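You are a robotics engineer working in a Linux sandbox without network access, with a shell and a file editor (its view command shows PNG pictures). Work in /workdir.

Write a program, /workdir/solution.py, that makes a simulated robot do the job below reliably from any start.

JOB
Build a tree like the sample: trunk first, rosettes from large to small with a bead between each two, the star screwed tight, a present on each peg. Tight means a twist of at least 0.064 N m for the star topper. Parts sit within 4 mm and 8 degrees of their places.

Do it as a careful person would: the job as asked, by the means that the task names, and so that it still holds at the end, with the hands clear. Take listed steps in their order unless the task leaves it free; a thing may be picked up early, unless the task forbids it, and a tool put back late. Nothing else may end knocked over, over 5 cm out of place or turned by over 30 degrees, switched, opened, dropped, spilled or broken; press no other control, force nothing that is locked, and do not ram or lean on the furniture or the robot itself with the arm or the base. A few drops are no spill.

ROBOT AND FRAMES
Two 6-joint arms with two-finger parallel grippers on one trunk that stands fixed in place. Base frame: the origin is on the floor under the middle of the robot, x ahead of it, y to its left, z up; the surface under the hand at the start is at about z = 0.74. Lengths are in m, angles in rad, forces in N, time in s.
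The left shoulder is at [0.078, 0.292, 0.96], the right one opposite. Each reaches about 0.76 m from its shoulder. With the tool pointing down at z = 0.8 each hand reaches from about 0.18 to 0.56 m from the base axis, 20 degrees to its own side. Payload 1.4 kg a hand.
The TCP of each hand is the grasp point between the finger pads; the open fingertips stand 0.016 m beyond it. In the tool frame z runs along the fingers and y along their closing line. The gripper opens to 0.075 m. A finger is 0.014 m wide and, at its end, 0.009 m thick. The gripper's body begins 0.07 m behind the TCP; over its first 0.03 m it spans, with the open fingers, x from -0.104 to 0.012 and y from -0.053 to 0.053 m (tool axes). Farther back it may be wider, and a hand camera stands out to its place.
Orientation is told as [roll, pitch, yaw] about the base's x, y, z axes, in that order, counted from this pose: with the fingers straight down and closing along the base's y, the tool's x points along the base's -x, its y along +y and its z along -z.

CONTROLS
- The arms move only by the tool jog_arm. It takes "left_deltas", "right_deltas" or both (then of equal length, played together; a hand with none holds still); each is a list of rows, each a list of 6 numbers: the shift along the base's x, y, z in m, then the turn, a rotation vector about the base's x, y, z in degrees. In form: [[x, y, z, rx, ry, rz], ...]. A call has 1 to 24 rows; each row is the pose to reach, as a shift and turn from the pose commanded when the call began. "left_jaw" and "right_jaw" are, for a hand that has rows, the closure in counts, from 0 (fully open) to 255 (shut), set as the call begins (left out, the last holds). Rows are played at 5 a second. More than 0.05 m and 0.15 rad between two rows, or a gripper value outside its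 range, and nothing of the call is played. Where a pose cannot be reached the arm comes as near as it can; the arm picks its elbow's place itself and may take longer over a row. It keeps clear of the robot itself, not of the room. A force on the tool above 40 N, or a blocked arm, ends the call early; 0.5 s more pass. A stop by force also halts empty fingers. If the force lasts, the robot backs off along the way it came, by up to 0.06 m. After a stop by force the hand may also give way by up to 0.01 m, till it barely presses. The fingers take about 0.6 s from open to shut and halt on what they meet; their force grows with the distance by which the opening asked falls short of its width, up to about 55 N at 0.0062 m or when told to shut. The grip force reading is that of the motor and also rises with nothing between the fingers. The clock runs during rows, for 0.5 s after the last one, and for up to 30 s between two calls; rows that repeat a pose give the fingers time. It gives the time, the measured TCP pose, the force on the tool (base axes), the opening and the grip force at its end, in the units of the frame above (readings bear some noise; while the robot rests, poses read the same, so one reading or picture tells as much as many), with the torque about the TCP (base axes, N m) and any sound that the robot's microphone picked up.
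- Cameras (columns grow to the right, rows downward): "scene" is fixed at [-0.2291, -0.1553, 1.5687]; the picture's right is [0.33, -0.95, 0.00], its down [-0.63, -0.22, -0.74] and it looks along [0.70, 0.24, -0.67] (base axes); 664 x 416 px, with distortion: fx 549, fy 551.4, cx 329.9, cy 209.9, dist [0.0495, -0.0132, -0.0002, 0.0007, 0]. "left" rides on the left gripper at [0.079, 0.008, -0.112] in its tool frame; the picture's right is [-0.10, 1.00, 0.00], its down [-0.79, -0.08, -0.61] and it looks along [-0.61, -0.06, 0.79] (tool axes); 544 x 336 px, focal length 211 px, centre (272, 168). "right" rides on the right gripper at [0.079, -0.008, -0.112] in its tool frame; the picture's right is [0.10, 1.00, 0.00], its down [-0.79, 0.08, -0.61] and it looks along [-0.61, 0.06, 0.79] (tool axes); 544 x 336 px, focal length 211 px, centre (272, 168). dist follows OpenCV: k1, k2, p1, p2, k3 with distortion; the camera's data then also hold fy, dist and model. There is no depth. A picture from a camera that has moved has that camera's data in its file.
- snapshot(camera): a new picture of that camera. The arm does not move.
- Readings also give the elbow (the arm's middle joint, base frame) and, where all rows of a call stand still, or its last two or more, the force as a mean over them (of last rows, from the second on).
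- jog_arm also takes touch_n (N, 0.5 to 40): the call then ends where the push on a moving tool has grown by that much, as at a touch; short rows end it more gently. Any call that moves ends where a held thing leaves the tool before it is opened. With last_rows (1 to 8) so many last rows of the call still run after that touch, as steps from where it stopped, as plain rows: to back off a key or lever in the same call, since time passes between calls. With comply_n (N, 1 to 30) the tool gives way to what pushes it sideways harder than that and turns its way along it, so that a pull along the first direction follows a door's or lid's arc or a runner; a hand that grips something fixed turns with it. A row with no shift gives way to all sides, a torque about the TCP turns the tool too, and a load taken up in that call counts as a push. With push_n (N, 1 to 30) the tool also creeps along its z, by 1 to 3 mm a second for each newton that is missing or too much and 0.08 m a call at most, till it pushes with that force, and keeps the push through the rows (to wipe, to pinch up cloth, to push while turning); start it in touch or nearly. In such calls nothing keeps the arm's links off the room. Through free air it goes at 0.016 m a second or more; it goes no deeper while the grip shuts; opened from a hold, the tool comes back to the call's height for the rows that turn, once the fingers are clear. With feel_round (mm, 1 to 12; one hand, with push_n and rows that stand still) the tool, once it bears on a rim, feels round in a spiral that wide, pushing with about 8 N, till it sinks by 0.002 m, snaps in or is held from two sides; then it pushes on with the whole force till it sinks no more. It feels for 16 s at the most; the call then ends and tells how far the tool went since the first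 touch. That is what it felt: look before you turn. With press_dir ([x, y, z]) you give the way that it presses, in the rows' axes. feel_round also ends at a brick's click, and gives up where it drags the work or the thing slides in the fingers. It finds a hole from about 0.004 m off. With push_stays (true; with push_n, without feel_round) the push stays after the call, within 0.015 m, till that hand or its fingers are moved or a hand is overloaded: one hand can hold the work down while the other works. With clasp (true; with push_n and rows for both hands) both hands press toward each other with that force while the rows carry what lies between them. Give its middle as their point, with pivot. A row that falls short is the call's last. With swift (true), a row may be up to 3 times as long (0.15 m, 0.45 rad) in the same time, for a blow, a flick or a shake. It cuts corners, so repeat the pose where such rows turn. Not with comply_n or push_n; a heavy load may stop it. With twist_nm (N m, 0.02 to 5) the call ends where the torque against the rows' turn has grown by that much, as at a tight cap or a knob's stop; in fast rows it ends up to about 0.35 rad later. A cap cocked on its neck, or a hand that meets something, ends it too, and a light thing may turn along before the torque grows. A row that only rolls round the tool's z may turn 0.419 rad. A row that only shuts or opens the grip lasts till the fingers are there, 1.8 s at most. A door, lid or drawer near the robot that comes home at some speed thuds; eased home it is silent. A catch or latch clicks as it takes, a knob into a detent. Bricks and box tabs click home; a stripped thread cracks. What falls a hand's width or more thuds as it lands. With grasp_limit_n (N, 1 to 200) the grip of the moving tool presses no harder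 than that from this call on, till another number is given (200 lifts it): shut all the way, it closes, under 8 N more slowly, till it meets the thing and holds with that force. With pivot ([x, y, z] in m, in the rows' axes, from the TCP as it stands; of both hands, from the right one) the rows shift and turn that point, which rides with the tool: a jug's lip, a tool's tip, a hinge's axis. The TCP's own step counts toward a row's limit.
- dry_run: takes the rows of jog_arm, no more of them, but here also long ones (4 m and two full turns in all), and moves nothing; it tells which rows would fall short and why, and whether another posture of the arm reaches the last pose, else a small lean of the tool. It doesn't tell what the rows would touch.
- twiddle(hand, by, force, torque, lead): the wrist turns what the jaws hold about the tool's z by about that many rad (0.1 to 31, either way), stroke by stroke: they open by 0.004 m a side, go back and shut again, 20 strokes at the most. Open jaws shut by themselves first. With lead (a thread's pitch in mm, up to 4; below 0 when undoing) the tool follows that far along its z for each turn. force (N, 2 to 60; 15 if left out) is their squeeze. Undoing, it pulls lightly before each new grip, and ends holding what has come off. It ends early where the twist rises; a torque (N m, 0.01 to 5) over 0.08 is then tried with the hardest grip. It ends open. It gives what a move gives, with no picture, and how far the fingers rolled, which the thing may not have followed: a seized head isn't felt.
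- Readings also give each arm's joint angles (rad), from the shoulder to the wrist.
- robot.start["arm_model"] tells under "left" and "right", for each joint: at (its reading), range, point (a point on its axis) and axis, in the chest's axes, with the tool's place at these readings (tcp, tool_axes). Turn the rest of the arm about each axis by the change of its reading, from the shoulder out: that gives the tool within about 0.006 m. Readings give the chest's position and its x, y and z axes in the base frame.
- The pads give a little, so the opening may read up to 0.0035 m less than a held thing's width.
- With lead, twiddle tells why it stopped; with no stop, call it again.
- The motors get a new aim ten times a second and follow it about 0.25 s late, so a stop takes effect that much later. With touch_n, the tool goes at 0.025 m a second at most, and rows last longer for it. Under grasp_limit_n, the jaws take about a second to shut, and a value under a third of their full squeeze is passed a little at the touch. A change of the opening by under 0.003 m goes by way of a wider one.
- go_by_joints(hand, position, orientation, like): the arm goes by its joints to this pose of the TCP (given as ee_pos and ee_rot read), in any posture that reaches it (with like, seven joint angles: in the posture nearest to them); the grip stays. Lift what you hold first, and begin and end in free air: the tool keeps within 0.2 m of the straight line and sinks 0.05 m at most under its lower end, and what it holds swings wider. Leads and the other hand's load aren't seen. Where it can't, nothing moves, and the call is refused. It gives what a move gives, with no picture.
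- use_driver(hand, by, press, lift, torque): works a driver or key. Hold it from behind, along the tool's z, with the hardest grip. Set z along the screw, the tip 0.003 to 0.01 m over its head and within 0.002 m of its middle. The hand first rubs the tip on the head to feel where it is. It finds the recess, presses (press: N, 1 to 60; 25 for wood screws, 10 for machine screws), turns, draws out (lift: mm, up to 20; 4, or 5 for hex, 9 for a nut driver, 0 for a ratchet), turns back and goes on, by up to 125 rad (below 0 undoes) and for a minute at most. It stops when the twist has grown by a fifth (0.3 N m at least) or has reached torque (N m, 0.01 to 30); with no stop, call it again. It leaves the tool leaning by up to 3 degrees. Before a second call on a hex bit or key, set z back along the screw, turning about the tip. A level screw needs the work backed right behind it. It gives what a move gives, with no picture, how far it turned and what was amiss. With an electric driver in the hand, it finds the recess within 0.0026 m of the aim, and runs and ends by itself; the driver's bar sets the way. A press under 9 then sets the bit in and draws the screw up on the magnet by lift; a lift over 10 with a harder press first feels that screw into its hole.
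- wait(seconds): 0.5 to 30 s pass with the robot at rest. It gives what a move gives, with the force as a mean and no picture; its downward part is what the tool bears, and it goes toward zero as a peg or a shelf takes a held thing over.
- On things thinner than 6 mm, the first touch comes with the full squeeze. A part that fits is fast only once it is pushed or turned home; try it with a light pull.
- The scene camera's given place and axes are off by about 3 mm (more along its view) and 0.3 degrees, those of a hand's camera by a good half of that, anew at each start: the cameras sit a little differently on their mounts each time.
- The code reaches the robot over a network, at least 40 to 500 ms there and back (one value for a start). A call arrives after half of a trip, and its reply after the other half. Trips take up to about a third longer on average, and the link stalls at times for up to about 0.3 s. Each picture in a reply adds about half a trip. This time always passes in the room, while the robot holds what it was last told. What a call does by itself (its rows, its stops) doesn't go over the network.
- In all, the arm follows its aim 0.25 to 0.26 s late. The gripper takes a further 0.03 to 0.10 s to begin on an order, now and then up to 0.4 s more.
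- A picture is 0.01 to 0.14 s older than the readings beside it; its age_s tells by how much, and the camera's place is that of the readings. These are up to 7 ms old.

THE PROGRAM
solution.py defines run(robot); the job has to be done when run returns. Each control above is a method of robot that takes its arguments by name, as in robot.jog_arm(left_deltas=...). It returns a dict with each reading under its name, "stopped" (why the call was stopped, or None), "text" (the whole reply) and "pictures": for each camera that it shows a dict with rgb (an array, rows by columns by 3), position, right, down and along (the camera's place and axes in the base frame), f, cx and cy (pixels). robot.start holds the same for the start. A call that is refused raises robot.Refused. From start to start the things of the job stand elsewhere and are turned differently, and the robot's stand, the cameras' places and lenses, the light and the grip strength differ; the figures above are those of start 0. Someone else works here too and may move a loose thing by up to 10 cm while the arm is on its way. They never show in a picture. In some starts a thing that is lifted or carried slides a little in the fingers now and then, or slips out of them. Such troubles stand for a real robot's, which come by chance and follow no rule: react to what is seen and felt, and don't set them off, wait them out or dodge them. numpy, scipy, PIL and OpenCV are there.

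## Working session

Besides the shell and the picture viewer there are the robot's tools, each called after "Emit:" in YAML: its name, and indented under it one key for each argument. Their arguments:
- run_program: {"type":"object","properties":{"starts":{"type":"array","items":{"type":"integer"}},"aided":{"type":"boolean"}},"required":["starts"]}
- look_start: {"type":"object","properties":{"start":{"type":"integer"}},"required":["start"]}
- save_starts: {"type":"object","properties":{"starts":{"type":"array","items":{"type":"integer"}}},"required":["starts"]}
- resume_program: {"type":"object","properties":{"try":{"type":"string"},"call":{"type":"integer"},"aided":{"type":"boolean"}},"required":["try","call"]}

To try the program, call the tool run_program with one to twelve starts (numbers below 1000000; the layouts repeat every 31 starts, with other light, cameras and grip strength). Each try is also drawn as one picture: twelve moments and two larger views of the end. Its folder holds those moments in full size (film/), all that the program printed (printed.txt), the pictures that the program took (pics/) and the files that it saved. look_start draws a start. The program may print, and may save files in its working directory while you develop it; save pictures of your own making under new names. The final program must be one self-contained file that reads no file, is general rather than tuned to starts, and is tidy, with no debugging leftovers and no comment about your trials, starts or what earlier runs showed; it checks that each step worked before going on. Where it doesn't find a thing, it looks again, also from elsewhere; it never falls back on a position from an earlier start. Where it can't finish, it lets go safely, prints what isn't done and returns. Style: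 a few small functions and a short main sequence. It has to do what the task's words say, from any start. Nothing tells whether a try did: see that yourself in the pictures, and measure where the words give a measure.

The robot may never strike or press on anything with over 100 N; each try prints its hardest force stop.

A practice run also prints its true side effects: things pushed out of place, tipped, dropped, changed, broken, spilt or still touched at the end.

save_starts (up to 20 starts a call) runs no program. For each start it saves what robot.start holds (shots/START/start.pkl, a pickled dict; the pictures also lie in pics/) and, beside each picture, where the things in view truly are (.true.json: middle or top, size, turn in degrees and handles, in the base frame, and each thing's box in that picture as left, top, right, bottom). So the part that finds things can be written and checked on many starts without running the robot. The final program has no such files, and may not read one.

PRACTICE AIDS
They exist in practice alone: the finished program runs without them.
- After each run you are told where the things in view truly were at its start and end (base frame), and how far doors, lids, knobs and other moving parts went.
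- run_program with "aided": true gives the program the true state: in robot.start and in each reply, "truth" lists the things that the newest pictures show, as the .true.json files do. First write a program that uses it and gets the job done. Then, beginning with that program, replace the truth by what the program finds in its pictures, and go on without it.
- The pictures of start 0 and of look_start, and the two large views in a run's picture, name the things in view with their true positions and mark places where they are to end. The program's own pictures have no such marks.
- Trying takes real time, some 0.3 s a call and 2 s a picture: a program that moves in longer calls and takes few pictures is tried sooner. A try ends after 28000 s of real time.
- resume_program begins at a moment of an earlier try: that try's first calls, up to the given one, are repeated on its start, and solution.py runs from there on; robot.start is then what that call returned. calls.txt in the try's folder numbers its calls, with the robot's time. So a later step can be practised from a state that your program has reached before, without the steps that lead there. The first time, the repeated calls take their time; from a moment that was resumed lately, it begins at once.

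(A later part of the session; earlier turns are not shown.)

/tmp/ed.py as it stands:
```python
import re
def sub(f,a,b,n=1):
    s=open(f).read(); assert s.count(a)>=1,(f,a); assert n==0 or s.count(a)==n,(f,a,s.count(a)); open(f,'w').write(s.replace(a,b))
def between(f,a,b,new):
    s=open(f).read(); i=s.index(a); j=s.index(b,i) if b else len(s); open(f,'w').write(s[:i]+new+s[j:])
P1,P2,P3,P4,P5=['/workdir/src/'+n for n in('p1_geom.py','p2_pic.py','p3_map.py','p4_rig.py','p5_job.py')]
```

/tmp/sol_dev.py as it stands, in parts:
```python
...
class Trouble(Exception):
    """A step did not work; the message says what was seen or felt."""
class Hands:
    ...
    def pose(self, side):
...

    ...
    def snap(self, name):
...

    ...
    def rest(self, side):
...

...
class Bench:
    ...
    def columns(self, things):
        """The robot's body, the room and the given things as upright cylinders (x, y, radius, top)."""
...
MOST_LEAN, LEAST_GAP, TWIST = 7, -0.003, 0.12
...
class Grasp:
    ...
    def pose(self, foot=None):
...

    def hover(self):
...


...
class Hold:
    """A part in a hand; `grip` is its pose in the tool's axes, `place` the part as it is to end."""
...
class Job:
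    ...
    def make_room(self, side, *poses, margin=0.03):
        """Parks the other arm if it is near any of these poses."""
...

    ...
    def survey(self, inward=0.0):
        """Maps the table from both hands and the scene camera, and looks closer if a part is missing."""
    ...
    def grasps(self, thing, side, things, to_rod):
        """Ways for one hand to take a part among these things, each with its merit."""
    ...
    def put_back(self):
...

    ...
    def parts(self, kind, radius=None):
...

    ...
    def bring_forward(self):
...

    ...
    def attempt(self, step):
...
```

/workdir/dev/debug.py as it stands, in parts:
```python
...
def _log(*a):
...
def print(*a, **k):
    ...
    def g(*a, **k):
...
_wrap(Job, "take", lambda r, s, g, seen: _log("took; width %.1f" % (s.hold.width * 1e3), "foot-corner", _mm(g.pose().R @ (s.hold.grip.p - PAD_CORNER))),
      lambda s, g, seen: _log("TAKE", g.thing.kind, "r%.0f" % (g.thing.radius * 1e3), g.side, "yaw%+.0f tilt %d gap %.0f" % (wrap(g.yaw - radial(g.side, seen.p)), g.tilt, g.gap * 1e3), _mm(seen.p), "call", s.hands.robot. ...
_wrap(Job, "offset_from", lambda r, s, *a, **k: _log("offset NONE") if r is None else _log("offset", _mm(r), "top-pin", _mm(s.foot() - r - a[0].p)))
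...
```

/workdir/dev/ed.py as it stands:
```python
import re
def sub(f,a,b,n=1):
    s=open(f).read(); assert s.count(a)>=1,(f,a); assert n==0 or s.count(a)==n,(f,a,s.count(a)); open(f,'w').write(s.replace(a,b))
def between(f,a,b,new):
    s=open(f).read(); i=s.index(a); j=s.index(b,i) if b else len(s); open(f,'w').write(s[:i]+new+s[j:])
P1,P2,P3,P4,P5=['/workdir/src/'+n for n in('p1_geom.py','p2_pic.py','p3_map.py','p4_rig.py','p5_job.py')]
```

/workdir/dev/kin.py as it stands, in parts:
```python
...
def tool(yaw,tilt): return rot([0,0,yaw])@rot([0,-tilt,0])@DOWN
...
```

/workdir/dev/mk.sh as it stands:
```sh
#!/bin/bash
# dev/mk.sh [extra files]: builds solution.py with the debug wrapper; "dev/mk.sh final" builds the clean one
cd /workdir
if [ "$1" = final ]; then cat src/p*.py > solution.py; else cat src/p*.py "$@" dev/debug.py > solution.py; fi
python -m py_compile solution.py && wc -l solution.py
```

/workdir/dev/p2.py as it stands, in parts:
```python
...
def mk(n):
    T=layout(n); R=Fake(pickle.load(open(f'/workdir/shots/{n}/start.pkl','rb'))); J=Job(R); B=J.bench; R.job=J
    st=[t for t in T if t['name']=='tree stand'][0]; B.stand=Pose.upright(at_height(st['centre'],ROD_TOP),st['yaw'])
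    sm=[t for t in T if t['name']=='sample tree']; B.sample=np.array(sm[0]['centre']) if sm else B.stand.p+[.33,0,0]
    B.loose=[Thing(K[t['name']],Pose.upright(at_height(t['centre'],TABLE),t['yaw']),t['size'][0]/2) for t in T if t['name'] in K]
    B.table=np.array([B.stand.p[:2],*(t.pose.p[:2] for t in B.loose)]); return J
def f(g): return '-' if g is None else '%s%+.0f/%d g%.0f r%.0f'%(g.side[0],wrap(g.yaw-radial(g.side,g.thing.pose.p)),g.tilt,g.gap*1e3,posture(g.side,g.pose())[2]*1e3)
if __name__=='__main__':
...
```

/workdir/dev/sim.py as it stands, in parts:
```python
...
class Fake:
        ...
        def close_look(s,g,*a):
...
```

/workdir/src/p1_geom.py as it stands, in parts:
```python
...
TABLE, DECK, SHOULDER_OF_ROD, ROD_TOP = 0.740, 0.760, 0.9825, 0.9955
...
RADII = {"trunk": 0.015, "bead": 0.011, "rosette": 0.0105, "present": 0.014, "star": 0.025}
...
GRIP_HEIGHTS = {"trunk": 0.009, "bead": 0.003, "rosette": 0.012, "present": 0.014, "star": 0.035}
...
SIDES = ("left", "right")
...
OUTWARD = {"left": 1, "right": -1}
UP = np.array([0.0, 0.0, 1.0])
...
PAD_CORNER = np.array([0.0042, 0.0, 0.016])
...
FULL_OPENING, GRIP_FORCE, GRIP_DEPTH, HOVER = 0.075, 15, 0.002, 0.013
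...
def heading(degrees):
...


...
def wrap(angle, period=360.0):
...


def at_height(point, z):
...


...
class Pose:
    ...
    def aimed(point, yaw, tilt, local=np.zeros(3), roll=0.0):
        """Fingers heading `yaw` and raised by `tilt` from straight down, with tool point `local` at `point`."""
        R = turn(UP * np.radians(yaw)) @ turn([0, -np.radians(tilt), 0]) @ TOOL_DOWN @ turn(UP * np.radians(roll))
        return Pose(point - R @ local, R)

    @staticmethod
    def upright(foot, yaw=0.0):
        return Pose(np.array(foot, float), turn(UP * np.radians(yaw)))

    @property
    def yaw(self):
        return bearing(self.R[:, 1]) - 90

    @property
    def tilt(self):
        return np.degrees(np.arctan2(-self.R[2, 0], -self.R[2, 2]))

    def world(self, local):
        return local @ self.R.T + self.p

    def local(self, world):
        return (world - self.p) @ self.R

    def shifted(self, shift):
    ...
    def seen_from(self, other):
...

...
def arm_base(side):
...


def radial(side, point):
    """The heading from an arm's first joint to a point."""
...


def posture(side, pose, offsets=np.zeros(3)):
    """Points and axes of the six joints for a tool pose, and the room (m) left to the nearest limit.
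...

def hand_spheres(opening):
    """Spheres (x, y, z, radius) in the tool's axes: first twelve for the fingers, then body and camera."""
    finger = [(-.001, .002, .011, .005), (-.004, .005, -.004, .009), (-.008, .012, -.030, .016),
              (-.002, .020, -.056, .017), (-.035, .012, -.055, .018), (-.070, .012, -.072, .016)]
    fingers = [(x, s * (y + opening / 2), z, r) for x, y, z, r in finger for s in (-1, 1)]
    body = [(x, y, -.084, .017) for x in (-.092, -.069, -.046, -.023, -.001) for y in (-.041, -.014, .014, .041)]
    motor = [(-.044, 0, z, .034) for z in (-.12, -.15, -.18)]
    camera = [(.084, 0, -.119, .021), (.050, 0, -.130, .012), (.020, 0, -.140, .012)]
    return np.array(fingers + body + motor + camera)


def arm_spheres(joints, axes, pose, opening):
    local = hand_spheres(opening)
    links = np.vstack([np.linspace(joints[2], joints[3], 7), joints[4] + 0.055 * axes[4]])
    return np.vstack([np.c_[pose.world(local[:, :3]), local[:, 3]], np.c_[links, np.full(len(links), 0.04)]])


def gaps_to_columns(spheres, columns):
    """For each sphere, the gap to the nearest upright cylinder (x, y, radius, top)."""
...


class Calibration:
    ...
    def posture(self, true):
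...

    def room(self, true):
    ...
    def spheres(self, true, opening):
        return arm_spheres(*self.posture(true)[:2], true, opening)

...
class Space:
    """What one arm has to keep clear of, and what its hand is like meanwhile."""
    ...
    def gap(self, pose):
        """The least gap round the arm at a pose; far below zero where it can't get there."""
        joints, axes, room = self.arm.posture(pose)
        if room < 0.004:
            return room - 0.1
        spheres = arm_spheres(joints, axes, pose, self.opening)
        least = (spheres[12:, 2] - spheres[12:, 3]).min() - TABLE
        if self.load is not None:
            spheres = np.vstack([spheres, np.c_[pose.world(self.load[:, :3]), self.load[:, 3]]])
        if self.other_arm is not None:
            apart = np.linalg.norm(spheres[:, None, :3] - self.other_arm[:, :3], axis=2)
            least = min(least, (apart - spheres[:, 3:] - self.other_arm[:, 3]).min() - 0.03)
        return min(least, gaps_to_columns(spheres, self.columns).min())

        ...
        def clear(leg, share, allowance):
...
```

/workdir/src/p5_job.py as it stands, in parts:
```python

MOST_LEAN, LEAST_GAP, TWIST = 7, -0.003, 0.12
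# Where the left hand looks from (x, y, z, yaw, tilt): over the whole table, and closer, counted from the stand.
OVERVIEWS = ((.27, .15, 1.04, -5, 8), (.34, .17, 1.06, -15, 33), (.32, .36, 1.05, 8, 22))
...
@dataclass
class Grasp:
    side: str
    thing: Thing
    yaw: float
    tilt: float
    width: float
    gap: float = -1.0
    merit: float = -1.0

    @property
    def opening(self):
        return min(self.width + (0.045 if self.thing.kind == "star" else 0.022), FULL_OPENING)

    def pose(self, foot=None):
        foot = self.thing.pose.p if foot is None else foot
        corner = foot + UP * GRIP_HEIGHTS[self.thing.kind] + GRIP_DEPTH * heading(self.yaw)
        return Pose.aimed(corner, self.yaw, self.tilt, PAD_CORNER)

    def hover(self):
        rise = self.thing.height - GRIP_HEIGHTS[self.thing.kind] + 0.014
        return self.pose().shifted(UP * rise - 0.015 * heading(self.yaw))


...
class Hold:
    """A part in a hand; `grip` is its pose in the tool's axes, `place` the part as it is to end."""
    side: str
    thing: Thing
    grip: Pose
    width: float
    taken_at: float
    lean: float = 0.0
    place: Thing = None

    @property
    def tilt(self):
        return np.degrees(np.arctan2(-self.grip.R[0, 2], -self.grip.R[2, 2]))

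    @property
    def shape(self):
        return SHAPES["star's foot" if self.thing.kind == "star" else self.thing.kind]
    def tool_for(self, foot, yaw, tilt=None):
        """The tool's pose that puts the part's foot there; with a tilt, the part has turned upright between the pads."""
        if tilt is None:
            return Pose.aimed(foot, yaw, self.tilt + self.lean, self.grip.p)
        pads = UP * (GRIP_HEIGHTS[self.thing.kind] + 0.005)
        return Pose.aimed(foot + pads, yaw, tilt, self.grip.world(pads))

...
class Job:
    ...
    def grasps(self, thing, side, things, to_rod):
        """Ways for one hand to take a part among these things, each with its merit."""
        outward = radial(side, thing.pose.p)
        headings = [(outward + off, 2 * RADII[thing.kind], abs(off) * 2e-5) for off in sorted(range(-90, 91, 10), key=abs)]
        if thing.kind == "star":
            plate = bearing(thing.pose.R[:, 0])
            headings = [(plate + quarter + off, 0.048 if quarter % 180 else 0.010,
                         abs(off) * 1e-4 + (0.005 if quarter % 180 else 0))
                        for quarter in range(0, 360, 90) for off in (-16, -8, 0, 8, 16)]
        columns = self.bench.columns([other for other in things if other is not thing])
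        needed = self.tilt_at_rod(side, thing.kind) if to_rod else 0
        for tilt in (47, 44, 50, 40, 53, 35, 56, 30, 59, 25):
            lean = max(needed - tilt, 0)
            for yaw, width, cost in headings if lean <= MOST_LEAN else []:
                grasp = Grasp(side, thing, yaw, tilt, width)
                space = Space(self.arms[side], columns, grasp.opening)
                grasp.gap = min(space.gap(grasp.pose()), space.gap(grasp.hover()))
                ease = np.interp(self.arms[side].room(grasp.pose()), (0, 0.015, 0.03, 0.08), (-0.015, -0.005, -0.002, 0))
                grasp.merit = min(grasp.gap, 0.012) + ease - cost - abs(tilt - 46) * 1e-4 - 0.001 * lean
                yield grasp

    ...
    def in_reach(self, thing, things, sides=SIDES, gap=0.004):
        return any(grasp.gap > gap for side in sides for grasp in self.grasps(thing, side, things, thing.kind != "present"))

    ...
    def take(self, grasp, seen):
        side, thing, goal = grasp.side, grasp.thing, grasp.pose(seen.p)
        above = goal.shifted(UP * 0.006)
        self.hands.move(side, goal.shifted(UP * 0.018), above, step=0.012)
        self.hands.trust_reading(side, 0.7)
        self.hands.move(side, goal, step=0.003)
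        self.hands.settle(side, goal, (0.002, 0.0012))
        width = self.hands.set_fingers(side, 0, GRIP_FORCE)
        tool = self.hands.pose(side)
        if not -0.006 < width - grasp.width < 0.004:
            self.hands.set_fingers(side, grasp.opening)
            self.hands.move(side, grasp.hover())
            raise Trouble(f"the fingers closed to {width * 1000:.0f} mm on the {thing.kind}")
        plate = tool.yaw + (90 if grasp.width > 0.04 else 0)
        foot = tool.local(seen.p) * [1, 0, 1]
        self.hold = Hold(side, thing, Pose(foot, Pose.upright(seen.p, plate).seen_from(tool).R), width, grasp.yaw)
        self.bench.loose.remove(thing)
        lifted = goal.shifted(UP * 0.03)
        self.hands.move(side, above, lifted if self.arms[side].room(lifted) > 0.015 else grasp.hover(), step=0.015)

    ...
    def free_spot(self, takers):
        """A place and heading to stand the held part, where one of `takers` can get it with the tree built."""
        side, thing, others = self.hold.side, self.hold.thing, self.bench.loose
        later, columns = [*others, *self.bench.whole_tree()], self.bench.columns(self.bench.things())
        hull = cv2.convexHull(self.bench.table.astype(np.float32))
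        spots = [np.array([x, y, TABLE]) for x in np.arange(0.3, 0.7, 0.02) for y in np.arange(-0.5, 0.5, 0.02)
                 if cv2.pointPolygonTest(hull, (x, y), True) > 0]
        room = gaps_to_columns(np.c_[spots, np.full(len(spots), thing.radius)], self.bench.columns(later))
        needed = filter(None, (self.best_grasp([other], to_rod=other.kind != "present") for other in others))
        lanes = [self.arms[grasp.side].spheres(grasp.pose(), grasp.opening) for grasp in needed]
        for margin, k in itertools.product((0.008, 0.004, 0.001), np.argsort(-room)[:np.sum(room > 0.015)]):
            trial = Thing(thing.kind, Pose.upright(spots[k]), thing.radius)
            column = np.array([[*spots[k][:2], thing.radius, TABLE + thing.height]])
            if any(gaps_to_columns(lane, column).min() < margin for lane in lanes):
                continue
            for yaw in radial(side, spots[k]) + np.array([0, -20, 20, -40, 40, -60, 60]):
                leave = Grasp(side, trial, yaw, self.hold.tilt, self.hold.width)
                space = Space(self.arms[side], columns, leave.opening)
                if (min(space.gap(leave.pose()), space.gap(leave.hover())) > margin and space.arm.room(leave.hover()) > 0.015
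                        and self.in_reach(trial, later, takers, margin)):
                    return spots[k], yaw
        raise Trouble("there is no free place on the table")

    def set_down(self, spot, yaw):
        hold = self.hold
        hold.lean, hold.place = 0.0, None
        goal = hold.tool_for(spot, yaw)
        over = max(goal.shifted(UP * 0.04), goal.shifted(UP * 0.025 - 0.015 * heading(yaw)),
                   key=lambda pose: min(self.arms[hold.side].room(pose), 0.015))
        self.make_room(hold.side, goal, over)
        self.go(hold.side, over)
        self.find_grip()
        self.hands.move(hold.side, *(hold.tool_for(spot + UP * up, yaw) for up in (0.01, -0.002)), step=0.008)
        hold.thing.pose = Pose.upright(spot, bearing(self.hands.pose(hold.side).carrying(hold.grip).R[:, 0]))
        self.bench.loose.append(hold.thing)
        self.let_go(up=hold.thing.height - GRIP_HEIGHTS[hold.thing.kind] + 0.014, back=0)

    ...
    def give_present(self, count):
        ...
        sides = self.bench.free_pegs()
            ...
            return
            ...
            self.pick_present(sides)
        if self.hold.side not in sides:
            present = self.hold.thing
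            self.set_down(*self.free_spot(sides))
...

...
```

```bash
cd /workdir
cat > /tmp/e2.py <<'E'
import sys; sys.path.insert(0,'/tmp')
from ed import *
sub(P1,'def hand_spheres(opening):','def hand_spheres(side, opening):')
sub(P1,'camera = [(.084, 0, -.119, .021),','camera = [(.084, .008 * OUTWARD[side], -.119, .018),')
sub(P1,'''def arm_spheres(joints, axes, pose, opening):
    local = hand_spheres(opening)''','''def arm_spheres(side, joints, axes, pose, opening):
    local = hand_spheres(side, opening)''')
sub(P1,'arm_spheres(*self.posture(true)[:2], true, opening)','arm_spheres(self.name, *self.posture(true)[:2], true, opening)')
sub(P1,'spheres = arm_spheres(joints, axes, pose, self.opening)','spheres = arm_spheres(self.arm.name, joints, axes, pose, self.opening)')
sub(P5,'''class Grasp:
    side: str
    thing: Thing
    yaw: float
    tilt: float
    width: float
''','''class Grasp:
    """A way to take a part from the table. A roll swings the camera off the table, for a longer reach."""
    side: str
    thing: Thing
    yaw: float
    tilt: float
    width: float
    roll: float = 0.0
''')
sub(P5,'''        corner = foot + UP * GRIP_HEIGHTS[self.thing.kind] + GRIP_DEPTH * heading(self.yaw)
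        return Pose.aimed(corner, self.yaw, self.tilt, PAD_CORNER)
''','''        height, depth = GRIP_HEIGHTS[self.thing.kind] + abs(self.roll) * 1.6e-4, GRIP_DEPTH - abs(self.roll) * 1e-4
        return Pose.aimed(foot + UP * height + depth * heading(self.yaw), self.yaw, self.tilt, PAD_CORNER, self.roll)
''')
sub(P5,'''    taken_at: float
''','''    taken_at: float
    roll: float
''')
sub(P5,'return np.degrees(np.arctan2(-self.grip.R[0, 2], -self.grip.R[2, 2]))','return np.degrees(np.arccos(-self.grip.R[2, 2]))')
sub(P5,'return Pose.aimed(foot, yaw, self.tilt + self.lean, self.grip.p)','return Pose.aimed(foot, yaw, self.tilt + self.lean, self.grip.p, self.roll)')
sub(P5,'''        for tilt in (47, 44, 50, 40, 53, 35, 56, 30, 59, 25):
            lean = max(needed - tilt, 0)
            for yaw, width, cost in headings if lean <= MOST_LEAN else []:
                grasp = Grasp(side, thing, yaw, tilt, width)
''','''        far = thing.kind == "present" and np.linalg.norm((thing.pose.p - arm_base(side))[:2]) > 0.69
        for tilt, roll in [*itertools.product(TILTS, [0]), *(FAR_GRIPS if far else ())]:
            lean = max(needed - tilt, 0)
            for yaw, width, cost in headings if lean <= MOST_LEAN else []:
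                grasp = Grasp(side, thing, yaw, tilt, width, roll * OUTWARD[side])
''')
sub(P5,"grasp.merit = min(grasp.gap, 0.012) + ease - cost - abs(tilt - 46) * 1e-4 - 0.001 * lean","grasp.merit = min(grasp.gap, 0.012) + ease - cost - abs(tilt - 46) * 1e-4 - 0.001 * lean - roll * 4e-4")
sub(P5,'''MOST_LEAN, LEAST_GAP, TWIST = 7, -0.003, 0.12
''','''MOST_LEAN, LEAST_GAP, TWIST = 7, -0.002, 0.12
TILTS = (47, 44, 50, 40, 53, 35, 56, 30, 59, 25)
FAR_GRIPS = tuple(itertools.product(range(56, 70), (25, 35)))
''')
sub(P5,'''        return any(grasp.gap > gap for side in sides for grasp in self.grasps(thing, side, things, thing.kind != "present"))''',
'''        grasps = (grasp for side in sides for grasp in self.grasps(thing, side, things, thing.kind != "present"))
        return any(grasp.gap > gap and not grasp.roll for grasp in grasps)''')
sub(P5,"if not -0.006 < width - grasp.width < 0.004:","if not -0.006 < width - grasp.width < (0.012 if grasp.roll else 0.004):")
sub(P5,'''        foot = tool.local(seen.p) * [1, 0, 1]
        self.hold = Hold(side, thing, Pose(foot, Pose.upright(seen.p, plate).seen_from(tool).R), width, grasp.yaw)
''','''        grip = Pose.upright(seen.p, plate).seen_from(tool)
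        grip.p[1] = goal.local(seen.p)[1]
        self.hold = Hold(side, thing, grip, width, grasp.yaw, grasp.roll)
''')
sub(P5,"leave = Grasp(side, trial, yaw, self.hold.tilt, self.hold.width)","leave = Grasp(side, trial, yaw, self.hold.tilt + self.hold.lean_on_table, self.hold.width, self.hold.roll)")
sub(P5,"hold.lean, hold.place = 0.0, None","hold.lean, hold.place = hold.lean_on_table, None")
sub(P5,'''    @property
    def shape(self):''','''    @property
    def lean_on_table(self):
        """A hand at its longest reach leaves a part a little steeper than it took it, to keep its camera clear."""
        return -4.0 if self.roll else 0.0

    @property
    def shape(self):''')
sub(P5,"        if self.hold.side not in sides:\n","        if self.hold.side not in sides or self.hold.roll:\n")
sub('/workdir/dev/debug.py','''"yaw%+.0f tilt %d gap %.0f" % (wrap(g.yaw - radial(g.side, seen.p)), g.tilt, g.gap * 1e3)''','''"yaw%+.0f tilt %d roll %d gap %.0f room %.0f" % (wrap(g.yaw - radial(g.side, seen.p)), g.tilt, g.roll, g.gap * 1e3, s.arms[g.side].room(g.pose(seen.p)) * 1e3)''')
sub('/workdir/dev/p2.py',"'%s%+.0f/%d g%.0f r%.0f'%(g.side[0],wrap(g.yaw-radial(g.side,g.thing.pose.p)),g.tilt,","'%s%+.0f/%d/%d g%.0f r%.0f'%(g.side[0],wrap(g.yaw-radial(g.side,g.thing.pose.p)),g.tilt,g.roll,")
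E
python /tmp/e2.py; cd dev; OMP_NUM_THREADS=1 python p2.py 5 6 14 18 25; cd ..; OMP_NUM_THREADS=1 python dev/sim.py 5
```

```text
5 866s cpu 77 ['Trouble: no hand can get at the part.', 'Not done: the second present'] ['pres:l-10/56 g3 r26', 'MOVE@0 present [0.72 0.06]->[ 0.58 -0.18]'] {}Traceback (most recent call last):
  File "/workdir/dev/p2.py", line 12, in <module>
    J=mk(n); B=J.bench
  File "/workdir/dev/p2.py", line 5, in mk
    st=[t for t in T if t['name']=='tree stand'][0]; B.stand=Pose.upright(at_height(st['centre'],ROD_TOP),st['yaw'])
       ~~~~~~~~~~~~~~~~~~~~~~~~~~~~~~~~~~~~~~~~~^^^
IndexError: list index out of range
```

```bash
cd /workdir; OMP_NUM_THREADS=1 python dev/p2.py 5 6 14 18 25; cat > dev/r2.py <<'E'
from p2 import *
J=mk(5); B=J.bench
t=[t for t in B.loose if t.kind=='present'][1]
print(t.pose.p,B.stand.p)
for things in (B.loose,[x for x in B.loose if x.kind!='present']):
  G=sorted((g for s in SIDES for g in J.grasps(t,s,things,False)),key=lambda g:-g.merit)[:6]
  for g in G:
    P=g.pose(); S=J.arms[g.side].spheres(P,g.opening); c=gaps_to_columns(S,B.columns([x for x in things if x is not t]))
    print(f(g),'merit %.1f'%(g.merit*1e3),'table %.1f'%(((S[12:,2]-S[12:,3]).min()-TABLE)*1e3),'col',c.argmin(),'%.1f'%(c.min()*1e3))
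E
OMP_NUM_THREADS=1 python dev/r2.py
```

```text
5 present 0.014 [0.722 0.055] now l-10/56/0 g3 r10 | bare l-10/56/0 g3 r10 | tree l-20/59/0 g-19 r11 | any l-10/56/0 g3 r10
5 present 0.014 [ 0.729 -0.005] now r+20/65/-25 g-5 r13 | bare r+20/65/-25 g-5 r13 | tree r+30/69/-25 g-30 r9 | any r+20/65/-25 g-5 r13
6 present 0.014 [ 0.674 -0.08 ] now r+30/47/0 g10 r16 | bare r+30/47/0 g10 r16 | tree l-30/69/25 g-18 r18 | any r+30/47/0 g10 r16
18 present 0.014 [ 0.707 -0.077] now r+10/50/0 g2 r13 | bare r+10/50/0 g2 r13 | tree r+30/59/0 g-14 r19 | any r+10/50/0 g2 r13
18 present 0.014 [ 0.678 -0.132] now r+0/44/0 g16 r37 | bare r+0/44/0 g16 r37 | tree r+50/56/0 g1 r11 | any r+0/44/0 g16 r37
25 rosette 0.052 [0.582 0.378] now l+70/53/0 g-4 r48 | bare l+70/56/0 g-3 r49 | tree l+70/56/0 g-3 r49 | any l+70/53/0 g-4 r48
[ 0.729 -0.005  0.74 ] [0.612  0.012  0.9955]
r+20/65/-25 g-5 r13 merit -24.3 table -5.4 col 5 -2.7
r+20/64/-25 g-5 r10 merit -25.6 table -2.8 col 5 -1.9
r+20/66/-25 g-8 r15 merit -25.7 table -8.1 col 5 -3.5
r+10/64/-25 g-9 r15 merit -26.2 table -2.8 col 5 -2.0
r+10/65/-25 g-10 r17 merit -26.4 table -5.4 col 5 -2.7
r+10/63/-25 g-9 r13 merit -27.0 table -0.1 col 5 -1.2
r+20/65/-25 g-5 r13 merit -24.3 table -5.4 col 5 -2.7
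r+20/64/-25 g-5 r10 merit -25.6 table -2.8 col 5 -1.9
r+20/66/-25 g-8 r15 merit -25.7 table -8.1 col 5 -3.5
r+10/64/-25 g-9 r15 merit -26.2 table -2.8 col 5 -2.0
r+10/65/-25 g-10 r17 merit -26.4 table -5.4 col 5 -2.7
r+10/63/-25 g-9 r13 merit -27.0 table -0.1 col 5 -1.2
```

```bash
cd /workdir; sed -i 's/B.table=np.array/B.wall=B.stand.p[1]+WALL_FROM_STAND; B.table=np.array/' dev/p2.py; cat > dev/r2.py <<'E'
from p2 import *
J=mk(5); B=J.bench
t=[t for t in B.loose if t.kind=='present'][1]
things=[x for x in B.loose if x.kind!='present']; cols=B.columns(things)
for side in SIDES:
 for roll in (0,15,25,30,35,-25):
  R=[]
  for off in range(-30,31,5):
    for tilt in range(56,70):
      g=Grasp(side,t,radial(side,t.pose.p)+off,tilt,.028,roll*OUTWARD[side]); P=g.pose(); room=J.arms[side].room(P)
      for op in (.05,.044):
        S=J.arms[side].spheres(P,op); c=gaps_to_columns(S,cols); tb=(S[12:,2]-S[12:,3]).min()-TABLE
        if room>.004: R.append((min(c.min(),tb),off,tilt,op,round(room*1e3,1),round(tb*1e3,1),int(c.argmin()),round(c.min()*1e3,1)))
  print(side,roll,*[r[1:] for r in sorted(R)[::-1][:3]])
E
OMP_NUM_THREADS=1 python dev/r2.py
```

```text
left 0 (-20, 69, 0.05, np.float64(4.0), np.float64(-30.1), 35, np.float64(-28.2)) (-20, 69, 0.044, np.float64(4.0), np.float64(-30.1), 35, np.float64(-28.2)) (5, 64, 0.05, np.float64(4.7), np.float64(-16.5), 35, np.float64(-36.5))
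left 15 (-20, 66, 0.05, np.float64(5.6), np.float64(-15.2), 35, np.float64(-17.5)) (-20, 66, 0.044, np.float64(5.6), np.float64(-15.2), 35, np.float64(-17.5)) (-20, 67, 0.05, np.float64(7.5), np.float64(-17.9), 35, np.float64(-17.7))
left 25 (-25, 66, 0.05, np.float64(5.9), np.float64(-8.1), 4, np.float64(-3.5)) (-25, 66, 0.044, np.float64(5.9), np.float64(-8.1), 4, np.float64(-2.3)) (-20, 63, 0.05, np.float64(4.2), np.float64(-0.1), 35, np.float64(-8.4))
left 30 (-20, 62, 0.05, np.float64(4.6), np.float64(6.7), 35, np.float64(-3.1)) (-20, 62, 0.044, np.float64(4.6), np.float64(6.7), 35, np.float64(-3.1)) (-25, 64, 0.044, np.float64(4.8), np.float64(1.5), 16, np.float64(-3.2))
left 35 (-20, 61, 0.05, np.float64(4.9), np.float64(13.9), 20, np.float64(-4.3)) (-20, 61, 0.044, np.float64(4.9), np.float64(13.9), 20, np.float64(-4.3)) (-15, 60, 0.05, np.float64(4.8), np.float64(16.5), 32, np.float64(-4.3))
left -25 (10, 62, 0.05, np.float64(6.3), np.float64(-3.5), 35, np.float64(-23.5)) (10, 62, 0.044, np.float64(6.3), np.float64(-3.5), 35, np.float64(-23.5)) (5, 62, 0.05, np.float64(6.3), np.float64(-3.5), 35, np.float64(-23.5))
right 0 (10, 63, 0.05, np.float64(4.3), np.float64(-13.8), 35, np.float64(-16.4)) (10, 63, 0.044, np.float64(4.3), np.float64(-13.8), 35, np.float64(-16.4)) (10, 64, 0.05, np.float64(6.6), np.float64(-16.5), 35, np.float64(-16.6))
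right 15 (10, 61, 0.05, np.float64(4.1), np.float64(-1.8), 35, np.float64(-0.7)) (10, 61, 0.044, np.float64(4.1), np.float64(-1.8), 35, np.float64(-0.7)) (15, 62, 0.05, np.float64(4.4), np.float64(-4.5), 5, np.float64(4.1))
right 25 (10, 60, 0.044, np.float64(5.3), np.float64(7.8), 5, np.float64(2.2)) (15, 61, 0.044, np.float64(6.5), np.float64(5.2), 5, np.float64(1.6)) (10, 61, 0.044, np.float64(7.9), np.float64(5.2), 5, np.float64(1.5))
right 30 (10, 59, 0.044, np.float64(4.8), np.float64(14.5), 5, np.float64(1.0)) (5, 59, 0.044, np.float64(4.3), np.float64(14.5), 5, np.float64(1.0)) (10, 60, 0.044, np.float64(7.4), np.float64(11.9), 5, np.float64(0.2))
right 35 (10, 58, 0.044, np.float64(4.3), np.float64(21.6), 23, np.float64(-1.0)) (10, 58, 0.05, np.float64(4.3), np.float64(21.6), 5, np.float64(-1.5)) (10, 59, 0.044, np.float64(7.0), np.float64(19.0), 23, np.float64(-1.6))
right -25 (-5, 60, 0.05, np.float64(5.3), np.float64(1.9), 35, np.float64(-18.1)) (-5, 60, 0.044, np.float64(5.3), np.float64(1.9), 35, np.float64(-18.1)) (-10, 60, 0.05, np.float64(5.3), np.float64(1.9), 35, np.float64(-18.1))
```

```bash
cd /workdir; cat > /tmp/e3.py <<'E'
import sys; sys.path.insert(0,'/tmp')
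from ed import *
sub(P5,"grasp.merit = min(grasp.gap, 0.012) + ease - cost - abs(tilt - 46) * 1e-4 - 0.001 * lean - roll * 4e-4",
"""awkward = cost + abs(tilt - 46) * 1e-4 + lean * 1e-3 + roll * 4e-4
                grasp.merit = min(grasp.gap, 3 * grasp.gap, 0.012) + ease - awkward""")
sub(P5,"self.width + (0.045 if self.thing.kind == \"star\" else 0.022)","self.width + (0.045 if self.thing.kind == \"star\" else 0.019 if self.roll else 0.022)")
E
python /tmp/e3.py; OMP_NUM_THREADS=1 python dev/p2.py 5; OMP_NUM_THREADS=1 python dev/sim.py 5
cat > dev/x3.py <<'E'

def run(robot):
    job=Job(robot); H=job.hands; B=job.bench; job.survey()
    def tr(tag,side):
        H.snap(side); _log('TRUTH',tag,'#%d'%(len(_PICS)-1),[(t['centre'],t['tilt']) for t in robot.truth if t['name']=='round present'])
    take=Job.take
    def took(s,g,seen):
        tr('before',g.side)
        try: take(s,g,seen)
        finally: H.rest(g.side); tr('lifted',g.side)
    Job.take=took
    down=Job.set_down
    def downed(s,*a):
        side=s.hold.side; down(s,*a); tr('down',side)
    Job.set_down=downed
    def first():
        if job.hold: job.put_back()
        job.bring_forward()
    job.attempt(first)
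    for roll,tilt in ((25,60),(35,64),(25,62),(35,66)):
        try:
            G=[]
            for t in job.parts('present'):
                for side in SIDES:
                    for off in range(-40,41,10):
                        g=Grasp(side,t,radial(side,t.pose.p)+off,tilt,.028,roll*OUTWARD[side]); S=job.arms[side].spheres(g.pose(),g.opening)
                        g.gap=min(gaps_to_columns(S,B.columns([x for x in B.things() if x is not t])).min(),job.arms[side].room(g.pose())-.004); G.append(g)
            g=max(G,key=lambda g:g.gap); job.make_room(g.side,g.hover(),g.pose())
            seen=job.close_look(g)
            if seen is None: raise Trouble('not seen')
            g.thing.pose=Pose(at_height(seen.p,TABLE),seen.R); job.take(g,seen); job.put_back()
        except Trouble as e:
            print(e); job.survey()
E
dev/mk.sh dev/x3.py
```

```text
5 present 0.014 [0.722 0.055] now l-10/56/0 g3 r10 | bare l-10/56/0 g3 r10 | tree l-40/66/25 g-8 r11 | any l-10/56/0 g3 r10
5 present 0.014 [ 0.729 -0.005] now r+20/65/-25 g-5 r13 | bare r+20/65/-25 g-5 r13 | tree r+30/69/-25 g-30 r9 | any r+20/65/-25 g-5 r13
5 866s cpu 77 ['Trouble: no hand can get at the part.', 'Not done: the second present'] ['pres:l-10/56 g3 r26', 'MOVE@0 present [0.72 0.06]->[ 0.58 -0.18]'] {}
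1688 solution.py
```

```bash
cd /workdir; cat > dev/r3.py <<'E'
from p2 import *
J=mk(5); B=J.bench
t=[t for t in B.loose if t.kind=='present'][1]; cols=B.columns([])
for tilt in (60,61,62):
  g=Grasp('right',t,radial('right',t.pose.p)+10,tilt,.028,-25)
  for P in (g.pose(),g.hover()):
    S=J.arms['right'].spheres(P,g.opening); c=gaps_to_columns(S,cols); print(tilt,J.arms['right'].room(P),c.argmin(),c.min(),Space(J.arms['right'],cols,g.opening).gap(P), S[c.argmin()])
E
OMP_NUM_THREADS=1 python dev/r3.py; grep -n "awkward" src/p5_job.py
```

```text
60 0.005347349556580672 5 0.001601378591259025 0.001601378591259025 [0.6731 0.0025 0.7776 0.016 ]
60 0.02130014008401271 19 -0.005930428301329007 -0.005930428301329007 [0.6266 0.0084 0.8804 0.017 ]
61 0.007919933587149264 5 0.0008594707777027678 0.0008594707777027678 [0.6728 0.0023 0.7768 0.016 ]
61 0.024084156569671777 19 -0.006963959723500217 -0.006963959723500217 [0.6253 0.0075 0.8793 0.017 ]
62 0.010400131322389483 5 0.00011494542181395007 0.00011494542181395007 [0.6725 0.0021 0.7761 0.016 ]
62 0.02677999170958495 19 -0.007871966769858598 -0.007871966769858598 [0.624  0.0067 0.8782 0.017 ]
169:                awkward = cost + abs(tilt - 46) * 1e-4 + lean * 1e-3 + roll * 4e-4
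170:                grasp.merit = min(grasp.gap, 3 * grasp.gap, 0.012) + ease - awkward
```

```bash
cd /workdir; cat > /tmp/e4.py <<'E'
import sys; sys.path.insert(0,'/tmp')
from ed import *
sub(P5,'''        far = thing.kind == "present" and np.linalg.norm((thing.pose.p - arm_base(side))[:2]) > 0.69
''','')
sub(P5,'''        headings = [(outward + off, 2 * RADII[thing.kind], abs(off) * 2e-5) for off in sorted(range(-90, 91, 10), key=abs)]
''','''        far = thing.kind == "present" and np.linalg.norm((thing.pose.p - arm_base(side))[:2]) > 0.69
        offsets = sorted(range(-40, 41, 4) if far else range(-90, 91, 10), key=abs)
        headings = [(outward + off, 2 * RADII[thing.kind], abs(off) * 2e-5) for off in offsets]
''')
E
python /tmp/e4.py; OMP_NUM_THREADS=1 python dev/p2.py 5; OMP_NUM_THREADS=1 python dev/sim.py 5; dev/mk.sh dev/x3.py
```

```text
5 present 0.014 [0.722 0.055] now l-12/56/0 g5 r9 | bare l-12/56/0 g5 r9 | tree l-40/66/25 g-8 r11 | any l-12/56/0 g5 r9
5 present 0.014 [ 0.729 -0.005] now r+24/63/-25 g-1 r5 | bare r+24/63/-25 g-1 r5 | tree r+32/69/-25 g-27 r6 | any r+24/63/-25 g-1 r5
5 844s cpu 81 [] ['MOVE@0 present [0.72 0.06]->[ 0.58 -0.18]', 'pres:r+24/63 g-1 r20', 'MOVE@0 present [ 0.73 -0.  ]->[ 0.46 -0.28]', 'MOVE@13 present [ 0.58 -0.18]->[ 0.46 -0.28]'] {}
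1689 solution.py
```

Emit:
run_program:
  starts: [5,36,67]
  aided: true

```text
start 5: the program ran to its end; ended at 221 s after 131 calls; force stops 0; side effects: none; picture: runs/024_start5/film.png
truly, at the start (base frame, m): tree stand middle [0.612, 0.012, 0.868], turned -86.0 degrees; tree trunk middle [0.499, -0.105, 0.754], turned -95.0 degrees; paper rosette middle [0.706, 0.245, 0.749], turned -105.0 degrees; spacer bead middle [0.482, 0.154, 0.748], turned 16.0 degrees; paper rosette middle [0.723, -0.218, 0.749], turned -67.0 degrees; spacer bead middle [0.486, 0.084, 0.748], turned -90.0 degrees; paper rosette middle [0.521, 0.372, 0.749], turned -147.0 degrees; spacer bead middle [0.505, -0.04, 0.748], turned -180.0 degrees; paper rosette middle [0.561, -0.317, 0.749], turned -113.0 degrees; spacer bead middle [0.466, 0.036, 0.748], turned -102.0 degrees; paper rosette middle [0.5, 0.245, 0.749], turned -89.0 degrees; spacer bead middle [0.432, -0.052, 0.748], turned -86.0 degrees; paper rosette middle [0.474, -0.186, 0.749], turned -112.0 degrees; round present middle [0.722, 0.055, 0.755], turned -88.0 degrees; round present middle [0.729, -0.005, 0.755], turned -100.0 degrees; star topper middle [0.447, -0.359, 0.774], turned 51.0 degrees
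truly, at the end (base frame, m): tree stand middle [0.612, 0.012, 0.868], turned -86.0 degrees; tree trunk middle [0.499, -0.105, 0.754], turned -95.0 degrees; paper rosette middle [0.706, 0.245, 0.749], turned -105.0 degrees; spacer bead middle [0.482, 0.154, 0.748], turned 16.0 degrees; paper rosette middle [0.723, -0.218, 0.749], turned -67.0 degrees; spacer bead middle [0.486, 0.084, 0.748], turned -90.0 degrees; paper rosette middle [0.521, 0.372, 0.749], turned -147.0 degrees; spacer bead middle [0.505, -0.04, 0.748], turned -180.0 degrees; paper rosette middle [0.561, -0.317, 0.749], turned -113.0 degrees; spacer bead middle [0.466, 0.036, 0.748], turned -102.0 degrees; paper rosette middle [0.5, 0.245, 0.749], turned -89.0 degrees; spacer bead middle [0.432, -0.052, 0.748], turned -86.0 degrees; paper rosette middle [0.474, -0.186, 0.749], turned -112.0 degrees; round present middle [0.59, -0.18, 0.755], turned -87.0 degrees; round present middle [0.729, -0.005, 0.755], turned -100.0 degrees; star topper middle [0.447, -0.359, 0.774], turned 51.0 degrees

start 36: the program ran to its end; ended at 221 s after 130 calls; force stops 0; side effects: none; picture: runs/024_start36/film.png
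truly, at the start (base frame, m): tree stand middle [0.612, 0.012, 0.868], turned -86.0 degrees; tree trunk middle [0.499, -0.105, 0.754], turned -95.0 degrees; paper rosette middle [0.706, 0.245, 0.749], turned -105.0 degrees; spacer bead middle [0.482, 0.154, 0.748], turned 16.0 degrees; paper rosette middle [0.723, -0.218, 0.749], turned -67.0 degrees; spacer bead middle [0.486, 0.084, 0.748], turned -90.0 degrees; paper rosette middle [0.521, 0.372, 0.749], turned -147.0 degrees; spacer bead middle [0.505, -0.04, 0.748], turned -180.0 degrees; paper rosette middle [0.561, -0.317, 0.749], turned -113.0 degrees; spacer bead middle [0.466, 0.036, 0.748], turned -102.0 degrees; paper rosette middle [0.5, 0.245, 0.749], turned -89.0 degrees; spacer bead middle [0.432, -0.052, 0.748], turned -86.0 degrees; paper rosette middle [0.474, -0.186, 0.749], turned -112.0 degrees; round present middle [0.722, 0.055, 0.755], turned -88.0 degrees; round present middle [0.729, -0.005, 0.755], turned -100.0 degrees; star topper middle [0.447, -0.359, 0.774], turned 51.0 degrees
truly, at the end (base frame, m): tree stand middle [0.612, 0.012, 0.868], turned -86.0 degrees; tree trunk middle [0.499, -0.105, 0.754], turned -95.0 degrees; paper rosette middle [0.706, 0.245, 0.749], turned -105.0 degrees; spacer bead middle [0.482, 0.154, 0.748], turned 16.0 degrees; paper rosette middle [0.723, -0.218, 0.749], turned -67.0 degrees; spacer bead middle [0.486, 0.084, 0.748], turned -90.0 degrees; paper rosette middle [0.521, 0.372, 0.749], turned -147.0 degrees; spacer bead middle [0.505, -0.04, 0.748], turned -180.0 degrees; paper rosette middle [0.561, -0.317, 0.749], turned -113.0 degrees; spacer bead middle [0.466, 0.036, 0.748], turned -102.0 degrees; paper rosette middle [0.5, 0.245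, 0.749], turned -89.0 degrees; spacer bead middle [0.432, -0.052, 0.748], turned -86.0 degrees; paper rosette middle [0.474, -0.186, 0.749], turned -112.0 degrees; round present middle [0.55, -0.136, 0.755], turned -108.0 degrees; round present middle [0.729, -0.005, 0.755], turned -100.0 degrees; sample tree middle [0.962, -0.039, 0.897], turned -118.0 degrees
not seen
not seen

start 67: the program ran to its end; ended at 286 s after 157 calls; force stops 1, the hardest at 40 N; side effects: none; picture: runs/024_start67/film.png
truly, at the start (base frame, m): tree stand middle [0.612, 0.012, 0.868], turned -86.0 degrees; tree trunk middle [0.499, -0.105, 0.754], turned -95.0 degrees; paper rosette middle [0.706, 0.245, 0.749], turned -105.0 degrees; spacer bead middle [0.482, 0.154, 0.748], turned 16.0 degrees; paper rosette middle [0.723, -0.218, 0.749], turned -67.0 degrees; spacer bead middle [0.486, 0.084, 0.748], turned -90.0 degrees; paper rosette middle [0.521, 0.372, 0.749], turned -147.0 degrees; spacer bead middle [0.505, -0.04, 0.748], turned -180.0 degrees; paper rosette middle [0.561, -0.317, 0.749], turned -113.0 degrees; spacer bead middle [0.466, 0.036, 0.748], turned -102.0 degrees; paper rosette middle [0.5, 0.245, 0.749], turned -89.0 degrees; spacer bead middle [0.432, -0.052, 0.748], turned -86.0 degrees; paper rosette middle [0.474, -0.186, 0.749], turned -112.0 degrees; round present middle [0.722, 0.055, 0.755], turned -88.0 degrees; round present middle [0.729, -0.005, 0.755], turned -100.0 degrees; star topper middle [0.447, -0.359, 0.774], turned 51.0 degrees
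truly, at the end (base frame, m): tree stand middle [0.611, 0.02, 0.868], turned -88.0 degrees; tree trunk middle [0.499, -0.105, 0.754], turned -95.0 degrees; paper rosette middle [0.706, 0.245, 0.749], turned -105.0 degrees; spacer bead middle [0.482, 0.154, 0.748], turned 16.0 degrees; paper rosette middle [0.723, -0.218, 0.749], turned -67.0 degrees; spacer bead middle [0.486, 0.084, 0.748], turned -90.0 degrees; paper rosette middle [0.521, 0.372, 0.749], turned -147.0 degrees; spacer bead middle [0.505, -0.04, 0.748], turned -180.0 degrees; paper rosette middle [0.561, -0.317, 0.749], turned -113.0 degrees; spacer bead middle [0.466, 0.036, 0.748], turned -102.0 degrees; paper rosette middle [0.5, 0.245, 0.749], turned -89.0 degrees; spacer bead middle [0.432, -0.052, 0.748], turned -86.0 degrees; paper rosette middle [0.474, -0.186, 0.749], turned -112.0 degrees; round present middle [0.809, 0.09, 0.755], turned -84.0 degrees; round present middle [0.734, -0.003, 0.755], turned -100.0 degrees; star topper middle [0.447, -0.359, 0.774], turned 51.0 degrees
Trouble: the present is not where it was.
the right arm has no free way
the left arm stopped: stopped in row 5 (left hand): the force on the tool passed its limit at 40 N (the readings are from after the stop); the commanded pose is now the measured one
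the right arm has no free way
```

```bash
cd /workdir; for s in 5 36 67; do echo == $s; grep -E "TAKE|took|TRUTH|PRINT|CALL|SET|grip |SURVEY" runs/024_start$s/log.txt | cut -c1-170; done
```

```text
== 5
  24.1 SURVEY 7 True [608.8, 11.4, 995.5] yaw 94.0 [('tr', 15, 493, -106), ('be', 11, 427, -53), ('be', 11, 477, 153), ('be', 11, 461, 35), ('be', 11, 481, 84), ('pr', 14
  61.3 TRUTH before #9 [([0.722, 0.055, 0.755], 0), ([0.729, -0.005, 0.755], 0)]
  61.3 TAKE present r14 left yaw-16 tilt 53 roll 0 gap 14 room 11 [719.8, 50.1, 742.7] call 26
  89.3 took; width 26.8 foot-corner [-1.6, 1.2, -12.0]
  90.7 TRUTH lifted #10 [([0.707, 0.058, 0.779], 1), ([0.729, -0.005, 0.755], 0)]
 101.2 grip present True 0.53 [1.2, 0.1, 3.6]
 107.5 SET DOWN at [580.0, -180.0, 740.0]
 107.5 TRUTH down #12 [([0.587, -0.179, 0.755], 0), ([0.729, -0.005, 0.755], 0)]
 125.8 TRUTH before #15 [([0.587, -0.179, 0.755], 0), ([0.729, -0.005, 0.755], 0)]
 125.8 TAKE present r14 right yaw-0 tilt 60 roll -25 gap 21 room 118 [585.7, -175.8, 735.9] call 57
 135.2 took; width 28.5 foot-corner [-1.7, -1.5, -19.3]
 136.6 TRUTH lifted #16 [([0.586, -0.179, 0.781], 2), ([0.729, -0.005, 0.755], 0)]
 139.8 grip present True 0.91 [-0.4, 1.2, 0.8]
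 145.0 SET DOWN at [585.7, -175.8, 740.0]
 145.0 TRUTH down #18 [([0.588, -0.179, 0.755], 0), ([0.729, -0.005, 0.755], 0)]
 152.0 TRUTH before #21 [([0.588, -0.179, 0.755], 0), ([0.729, -0.005, 0.755], 0)]
 152.0 TAKE present r14 right yaw-0 tilt 64 roll -35 gap 14 room 95 [586.4, -174.5, 735.9] call 78
 160.6 took; width 22.6 foot-corner [-0.5, -1.2, -20.2]
 162.0 TRUTH lifted #22 [([0.589, -0.181, 0.781], 2), ([0.729, -0.005, 0.755], 0)]
 165.0 grip present True 0.90 [1.3, -2.0, 0.3]
 170.2 SET DOWN at [586.4, -174.5, 740.0]
 170.2 TRUTH down #24 [([0.59, -0.18, 0.755], 0), ([0.729, -0.005, 0.755], 0)]
 177.1 TRUTH before #27 [([0.59, -0.18, 0.755], 0), ([0.729, -0.005, 0.755], 0)]
 177.1 TAKE present r14 right yaw+10 tilt 62 roll -25 gap 18 room 108 [587.8, -175.6, 736.2] call 98
 185.3 took; width 28.4 foot-corner [-0.6, -1.5, -19.9]
 186.7 TRUTH lifted #28 [([0.589, -0.179, 0.781], 1), ([0.729, -0.005, 0.755], 0)]
 189.7 grip present True 0.96 [-0.4, 0.7, 0.5]
 194.8 SET DOWN at [587.8, -175.6, 740.0]
 194.8 TRUTH down #30 [([0.59, -0.179, 0.755], 0), ([0.729, -0.005, 0.755], 0)]
 201.9 TRUTH before #33 [([0.59, -0.179, 0.755], 0), ([0.729, -0.005, 0.755], 0)]
 201.9 TAKE present r14 right yaw-0 tilt 66 roll -35 gap 12 room 86 [588.7, -175.1, 735.6] call 118
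 210.5 took; width 23.0 foot-corner [0.1, -0.7, -20.0]
 211.9 TRUTH lifted #34 [([0.592, -0.182, 0.782], 3), ([0.729, -0.005, 0.755], 0)]
 214.8 grip present True 0.82 [1.5, -2.1, 0.6]
 220.0 SET DOWN at [588.7, -175.1, 740.0]
 220.0 TRUTH down #36 [([0.59, -0.18, 0.755], 0), ([0.729, -0.005, 0.755], 0)]
== 36
  19.9 SURVEY 7 True [613.2, 11.3, 995.5] yaw 94.0 [('tr', 15, 498, -107), ('be', 11, 431, -55), ('be', 11, 480, 153), ('be', 11, 485, 83), ('be', 11, 465, 34), ('pr', 14
  57.7 TRUTH before #9 [([0.722, 0.055, 0.755], 0), ([0.729, -0.005, 0.755], 0)]
  57.7 TAKE present r14 left yaw-12 tilt 53 roll 0 gap 11 room 10 [721.4, 48.5, 742.2] call 26
  70.1 took; width 26.7 foot-corner [-2.1, 1.3, -12.7]
  71.3 TRUTH lifted #10 [([0.706, 0.058, 0.775], 1), ([0.729, -0.005, 0.755], 0)]
  83.5 grip present True 0.96 [0.5, -0.3, 2.8]
  89.1 SET DOWN at [580.0, -180.0, 740.0]
  89.1 TRUTH down #12 [([0.584, -0.177, 0.755], 0), ([0.729, -0.005, 0.755], 0)]
 103.2 PRINT not seen
 125.2 SURVEY 21 True [613.1, 10.5, 995.5] yaw 94.0 [('tr', 15, 498, -108), ('be', 11, 431, -56), ('be', 11, 465, 33), ('be', 11, 485, 82), ('be', 11, 481, 153), ('pr', 1
 142.9 PRINT not seen
 166.1 SURVEY 30 True [613.4, 10.0, 995.5] yaw 94.0 [('tr', 15, 498, -108), ('be', 11, 465, 33), ('be', 11, 485, 82), ('be', 11, 432, -56), ('be', 11, 481, 153), ('pr', 1
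 183.3 TRUTH before #32 [([0.549, -0.137, 0.755], 0), ([0.729, -0.005, 0.755], 0)]
 183.3 TAKE present r14 right yaw+29 tilt 62 roll -25 gap 8 room 119 [550.6, -133.6, 736.8] call 97
 190.7 took; width 28.6 foot-corner [-0.3, -0.9, -18.3]
 191.9 TRUTH lifted #33 [([0.549, -0.138, 0.781], 3), ([0.729, -0.005, 0.755], 0)]
 194.4 grip present True 0.82 [-1.1, 0.7, 0.7]
 199.0 SET DOWN at [550.6, -133.6, 740.0]
 199.0 TRUTH down #35 [([0.55, -0.136, 0.755], 0), ([0.729, -0.005, 0.755], 0)]
 204.8 TRUTH before #38 [([0.55, -0.136, 0.755], 0), ([0.729, -0.005, 0.755], 0)]
 204.8 TAKE present r14 right yaw+30 tilt 66 roll -35 gap 2 room 94 [552.0, -132.3, 736.2] call 117
 212.9 took; width 22.7 foot-corner [0.7, -0.6, -20.4]
 214.1 TRUTH lifted #39 [([0.552, -0.138, 0.781], 2), ([0.729, -0.005, 0.755], 0)]
 216.6 grip present True 0.83 [1.9, -0.8, 0.1]
 221.2 SET DOWN at [552.0, -132.3, 740.0]
 221.2 TRUTH down #41 [([0.55, -0.136, 0.755], 0), ([0.729, -0.005, 0.755], 0)]
== 67
  19.4 SURVEY 7 True [613.9, 12.5, 995.5] yaw 95.0 [('be', 11, 481, 155), ('be', 11, 465, 37), ('be', 11, 485, 85), ('tr', 15, 498, -105), ('be', 11, 431, -52), ('pr', 14
  56.4 PRINT Trouble: the present is not where it was.
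  78.3 SURVEY 16 True [613.8, 12.3, 995.5] yaw 94.0 [('be', 11, 465, 36), ('be', 11, 485, 85), ('be', 11, 504, -40), ('tr', 15, 498, -106), ('be', 11, 431, -53), ('be', 1
  96.6 PRINT the right arm has no free way
 119.3 SURVEY 24 True [609.1, 16.3, 995.5] yaw 94.0 [('be', 11, 465, 36), ('be', 11, 485, 85), ('tr', 15, 498, -106), ('be', 11, 431, -53), ('be', 11, 481, 154), ('pr', 1
 131.5 TRUTH before #26 [([0.809, 0.09, 0.755], 0), ([0.729, -0.005, 0.755], 0)]
 131.5 TAKE present r14 right yaw+29 tilt 64 roll -35 gap -6 room 0 [727.8, 6.7, 738.5] call 74
 167.8 took; width 22.9 foot-corner [1.0, 0.0, -20.4]
 170.2 TRUTH lifted #27 [([0.809, 0.09, 0.755], 0), ([0.711, -0.017, 0.761], 3)]
 176.3 grip present True 0.64 [2.3, -0.6, 0.6]
 196.2 SET DOWN at [727.8, 6.7, 740.0]
 196.2 TRUTH down #29 [([0.809, 0.09, 0.755], 0), ([0.734, -0.003, 0.755], 0)]
 213.5 TRUTH before #32 [([0.809, 0.09, 0.755], 0), ([0.734, -0.003, 0.755], 0)]
 213.5 TAKE present r14 left yaw-29 tilt 62 roll 25 gap 0 room -11 [742.6, -21.1, 737.5] call 110
 219.3 CALL 112 jog_arm stopped: stopped in row 5 (left hand): the force on the tool passed its limit at 40 N (the readings are from after the stop); the commanded pose i
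 223.2 TRUTH lifted #33 [([0.809, 0.09, 0.755], 0), ([0.734, -0.003, 0.755], 0)]
 223.2 PRINT the left arm stopped: stopped in row 5 (left hand): the force on the tool passed its limit at 40 N (the readings are from after the stop); the commanded pose
 250.2 SURVEY 41 True [609.8, 16.3, 995.5] yaw 94.0 [('be', 11, 465, 36), ('be', 11, 485, 84), ('tr', 15, 498, -106), ('be', 11, 431, -53), ('be', 11, 481, 154), ('pr', 1
 262.6 PRINT the right arm has no free way
 285.7 SURVEY 49 True [611.2, 20.6, 995.5] yaw 93.0 [('be', 11, 465, 36), ('be', 11, 485, 84), ('tr', 15, 498, -106), ('be', 11, 431, -53), ('be', 11, 481, 154), ('pr', 1
```

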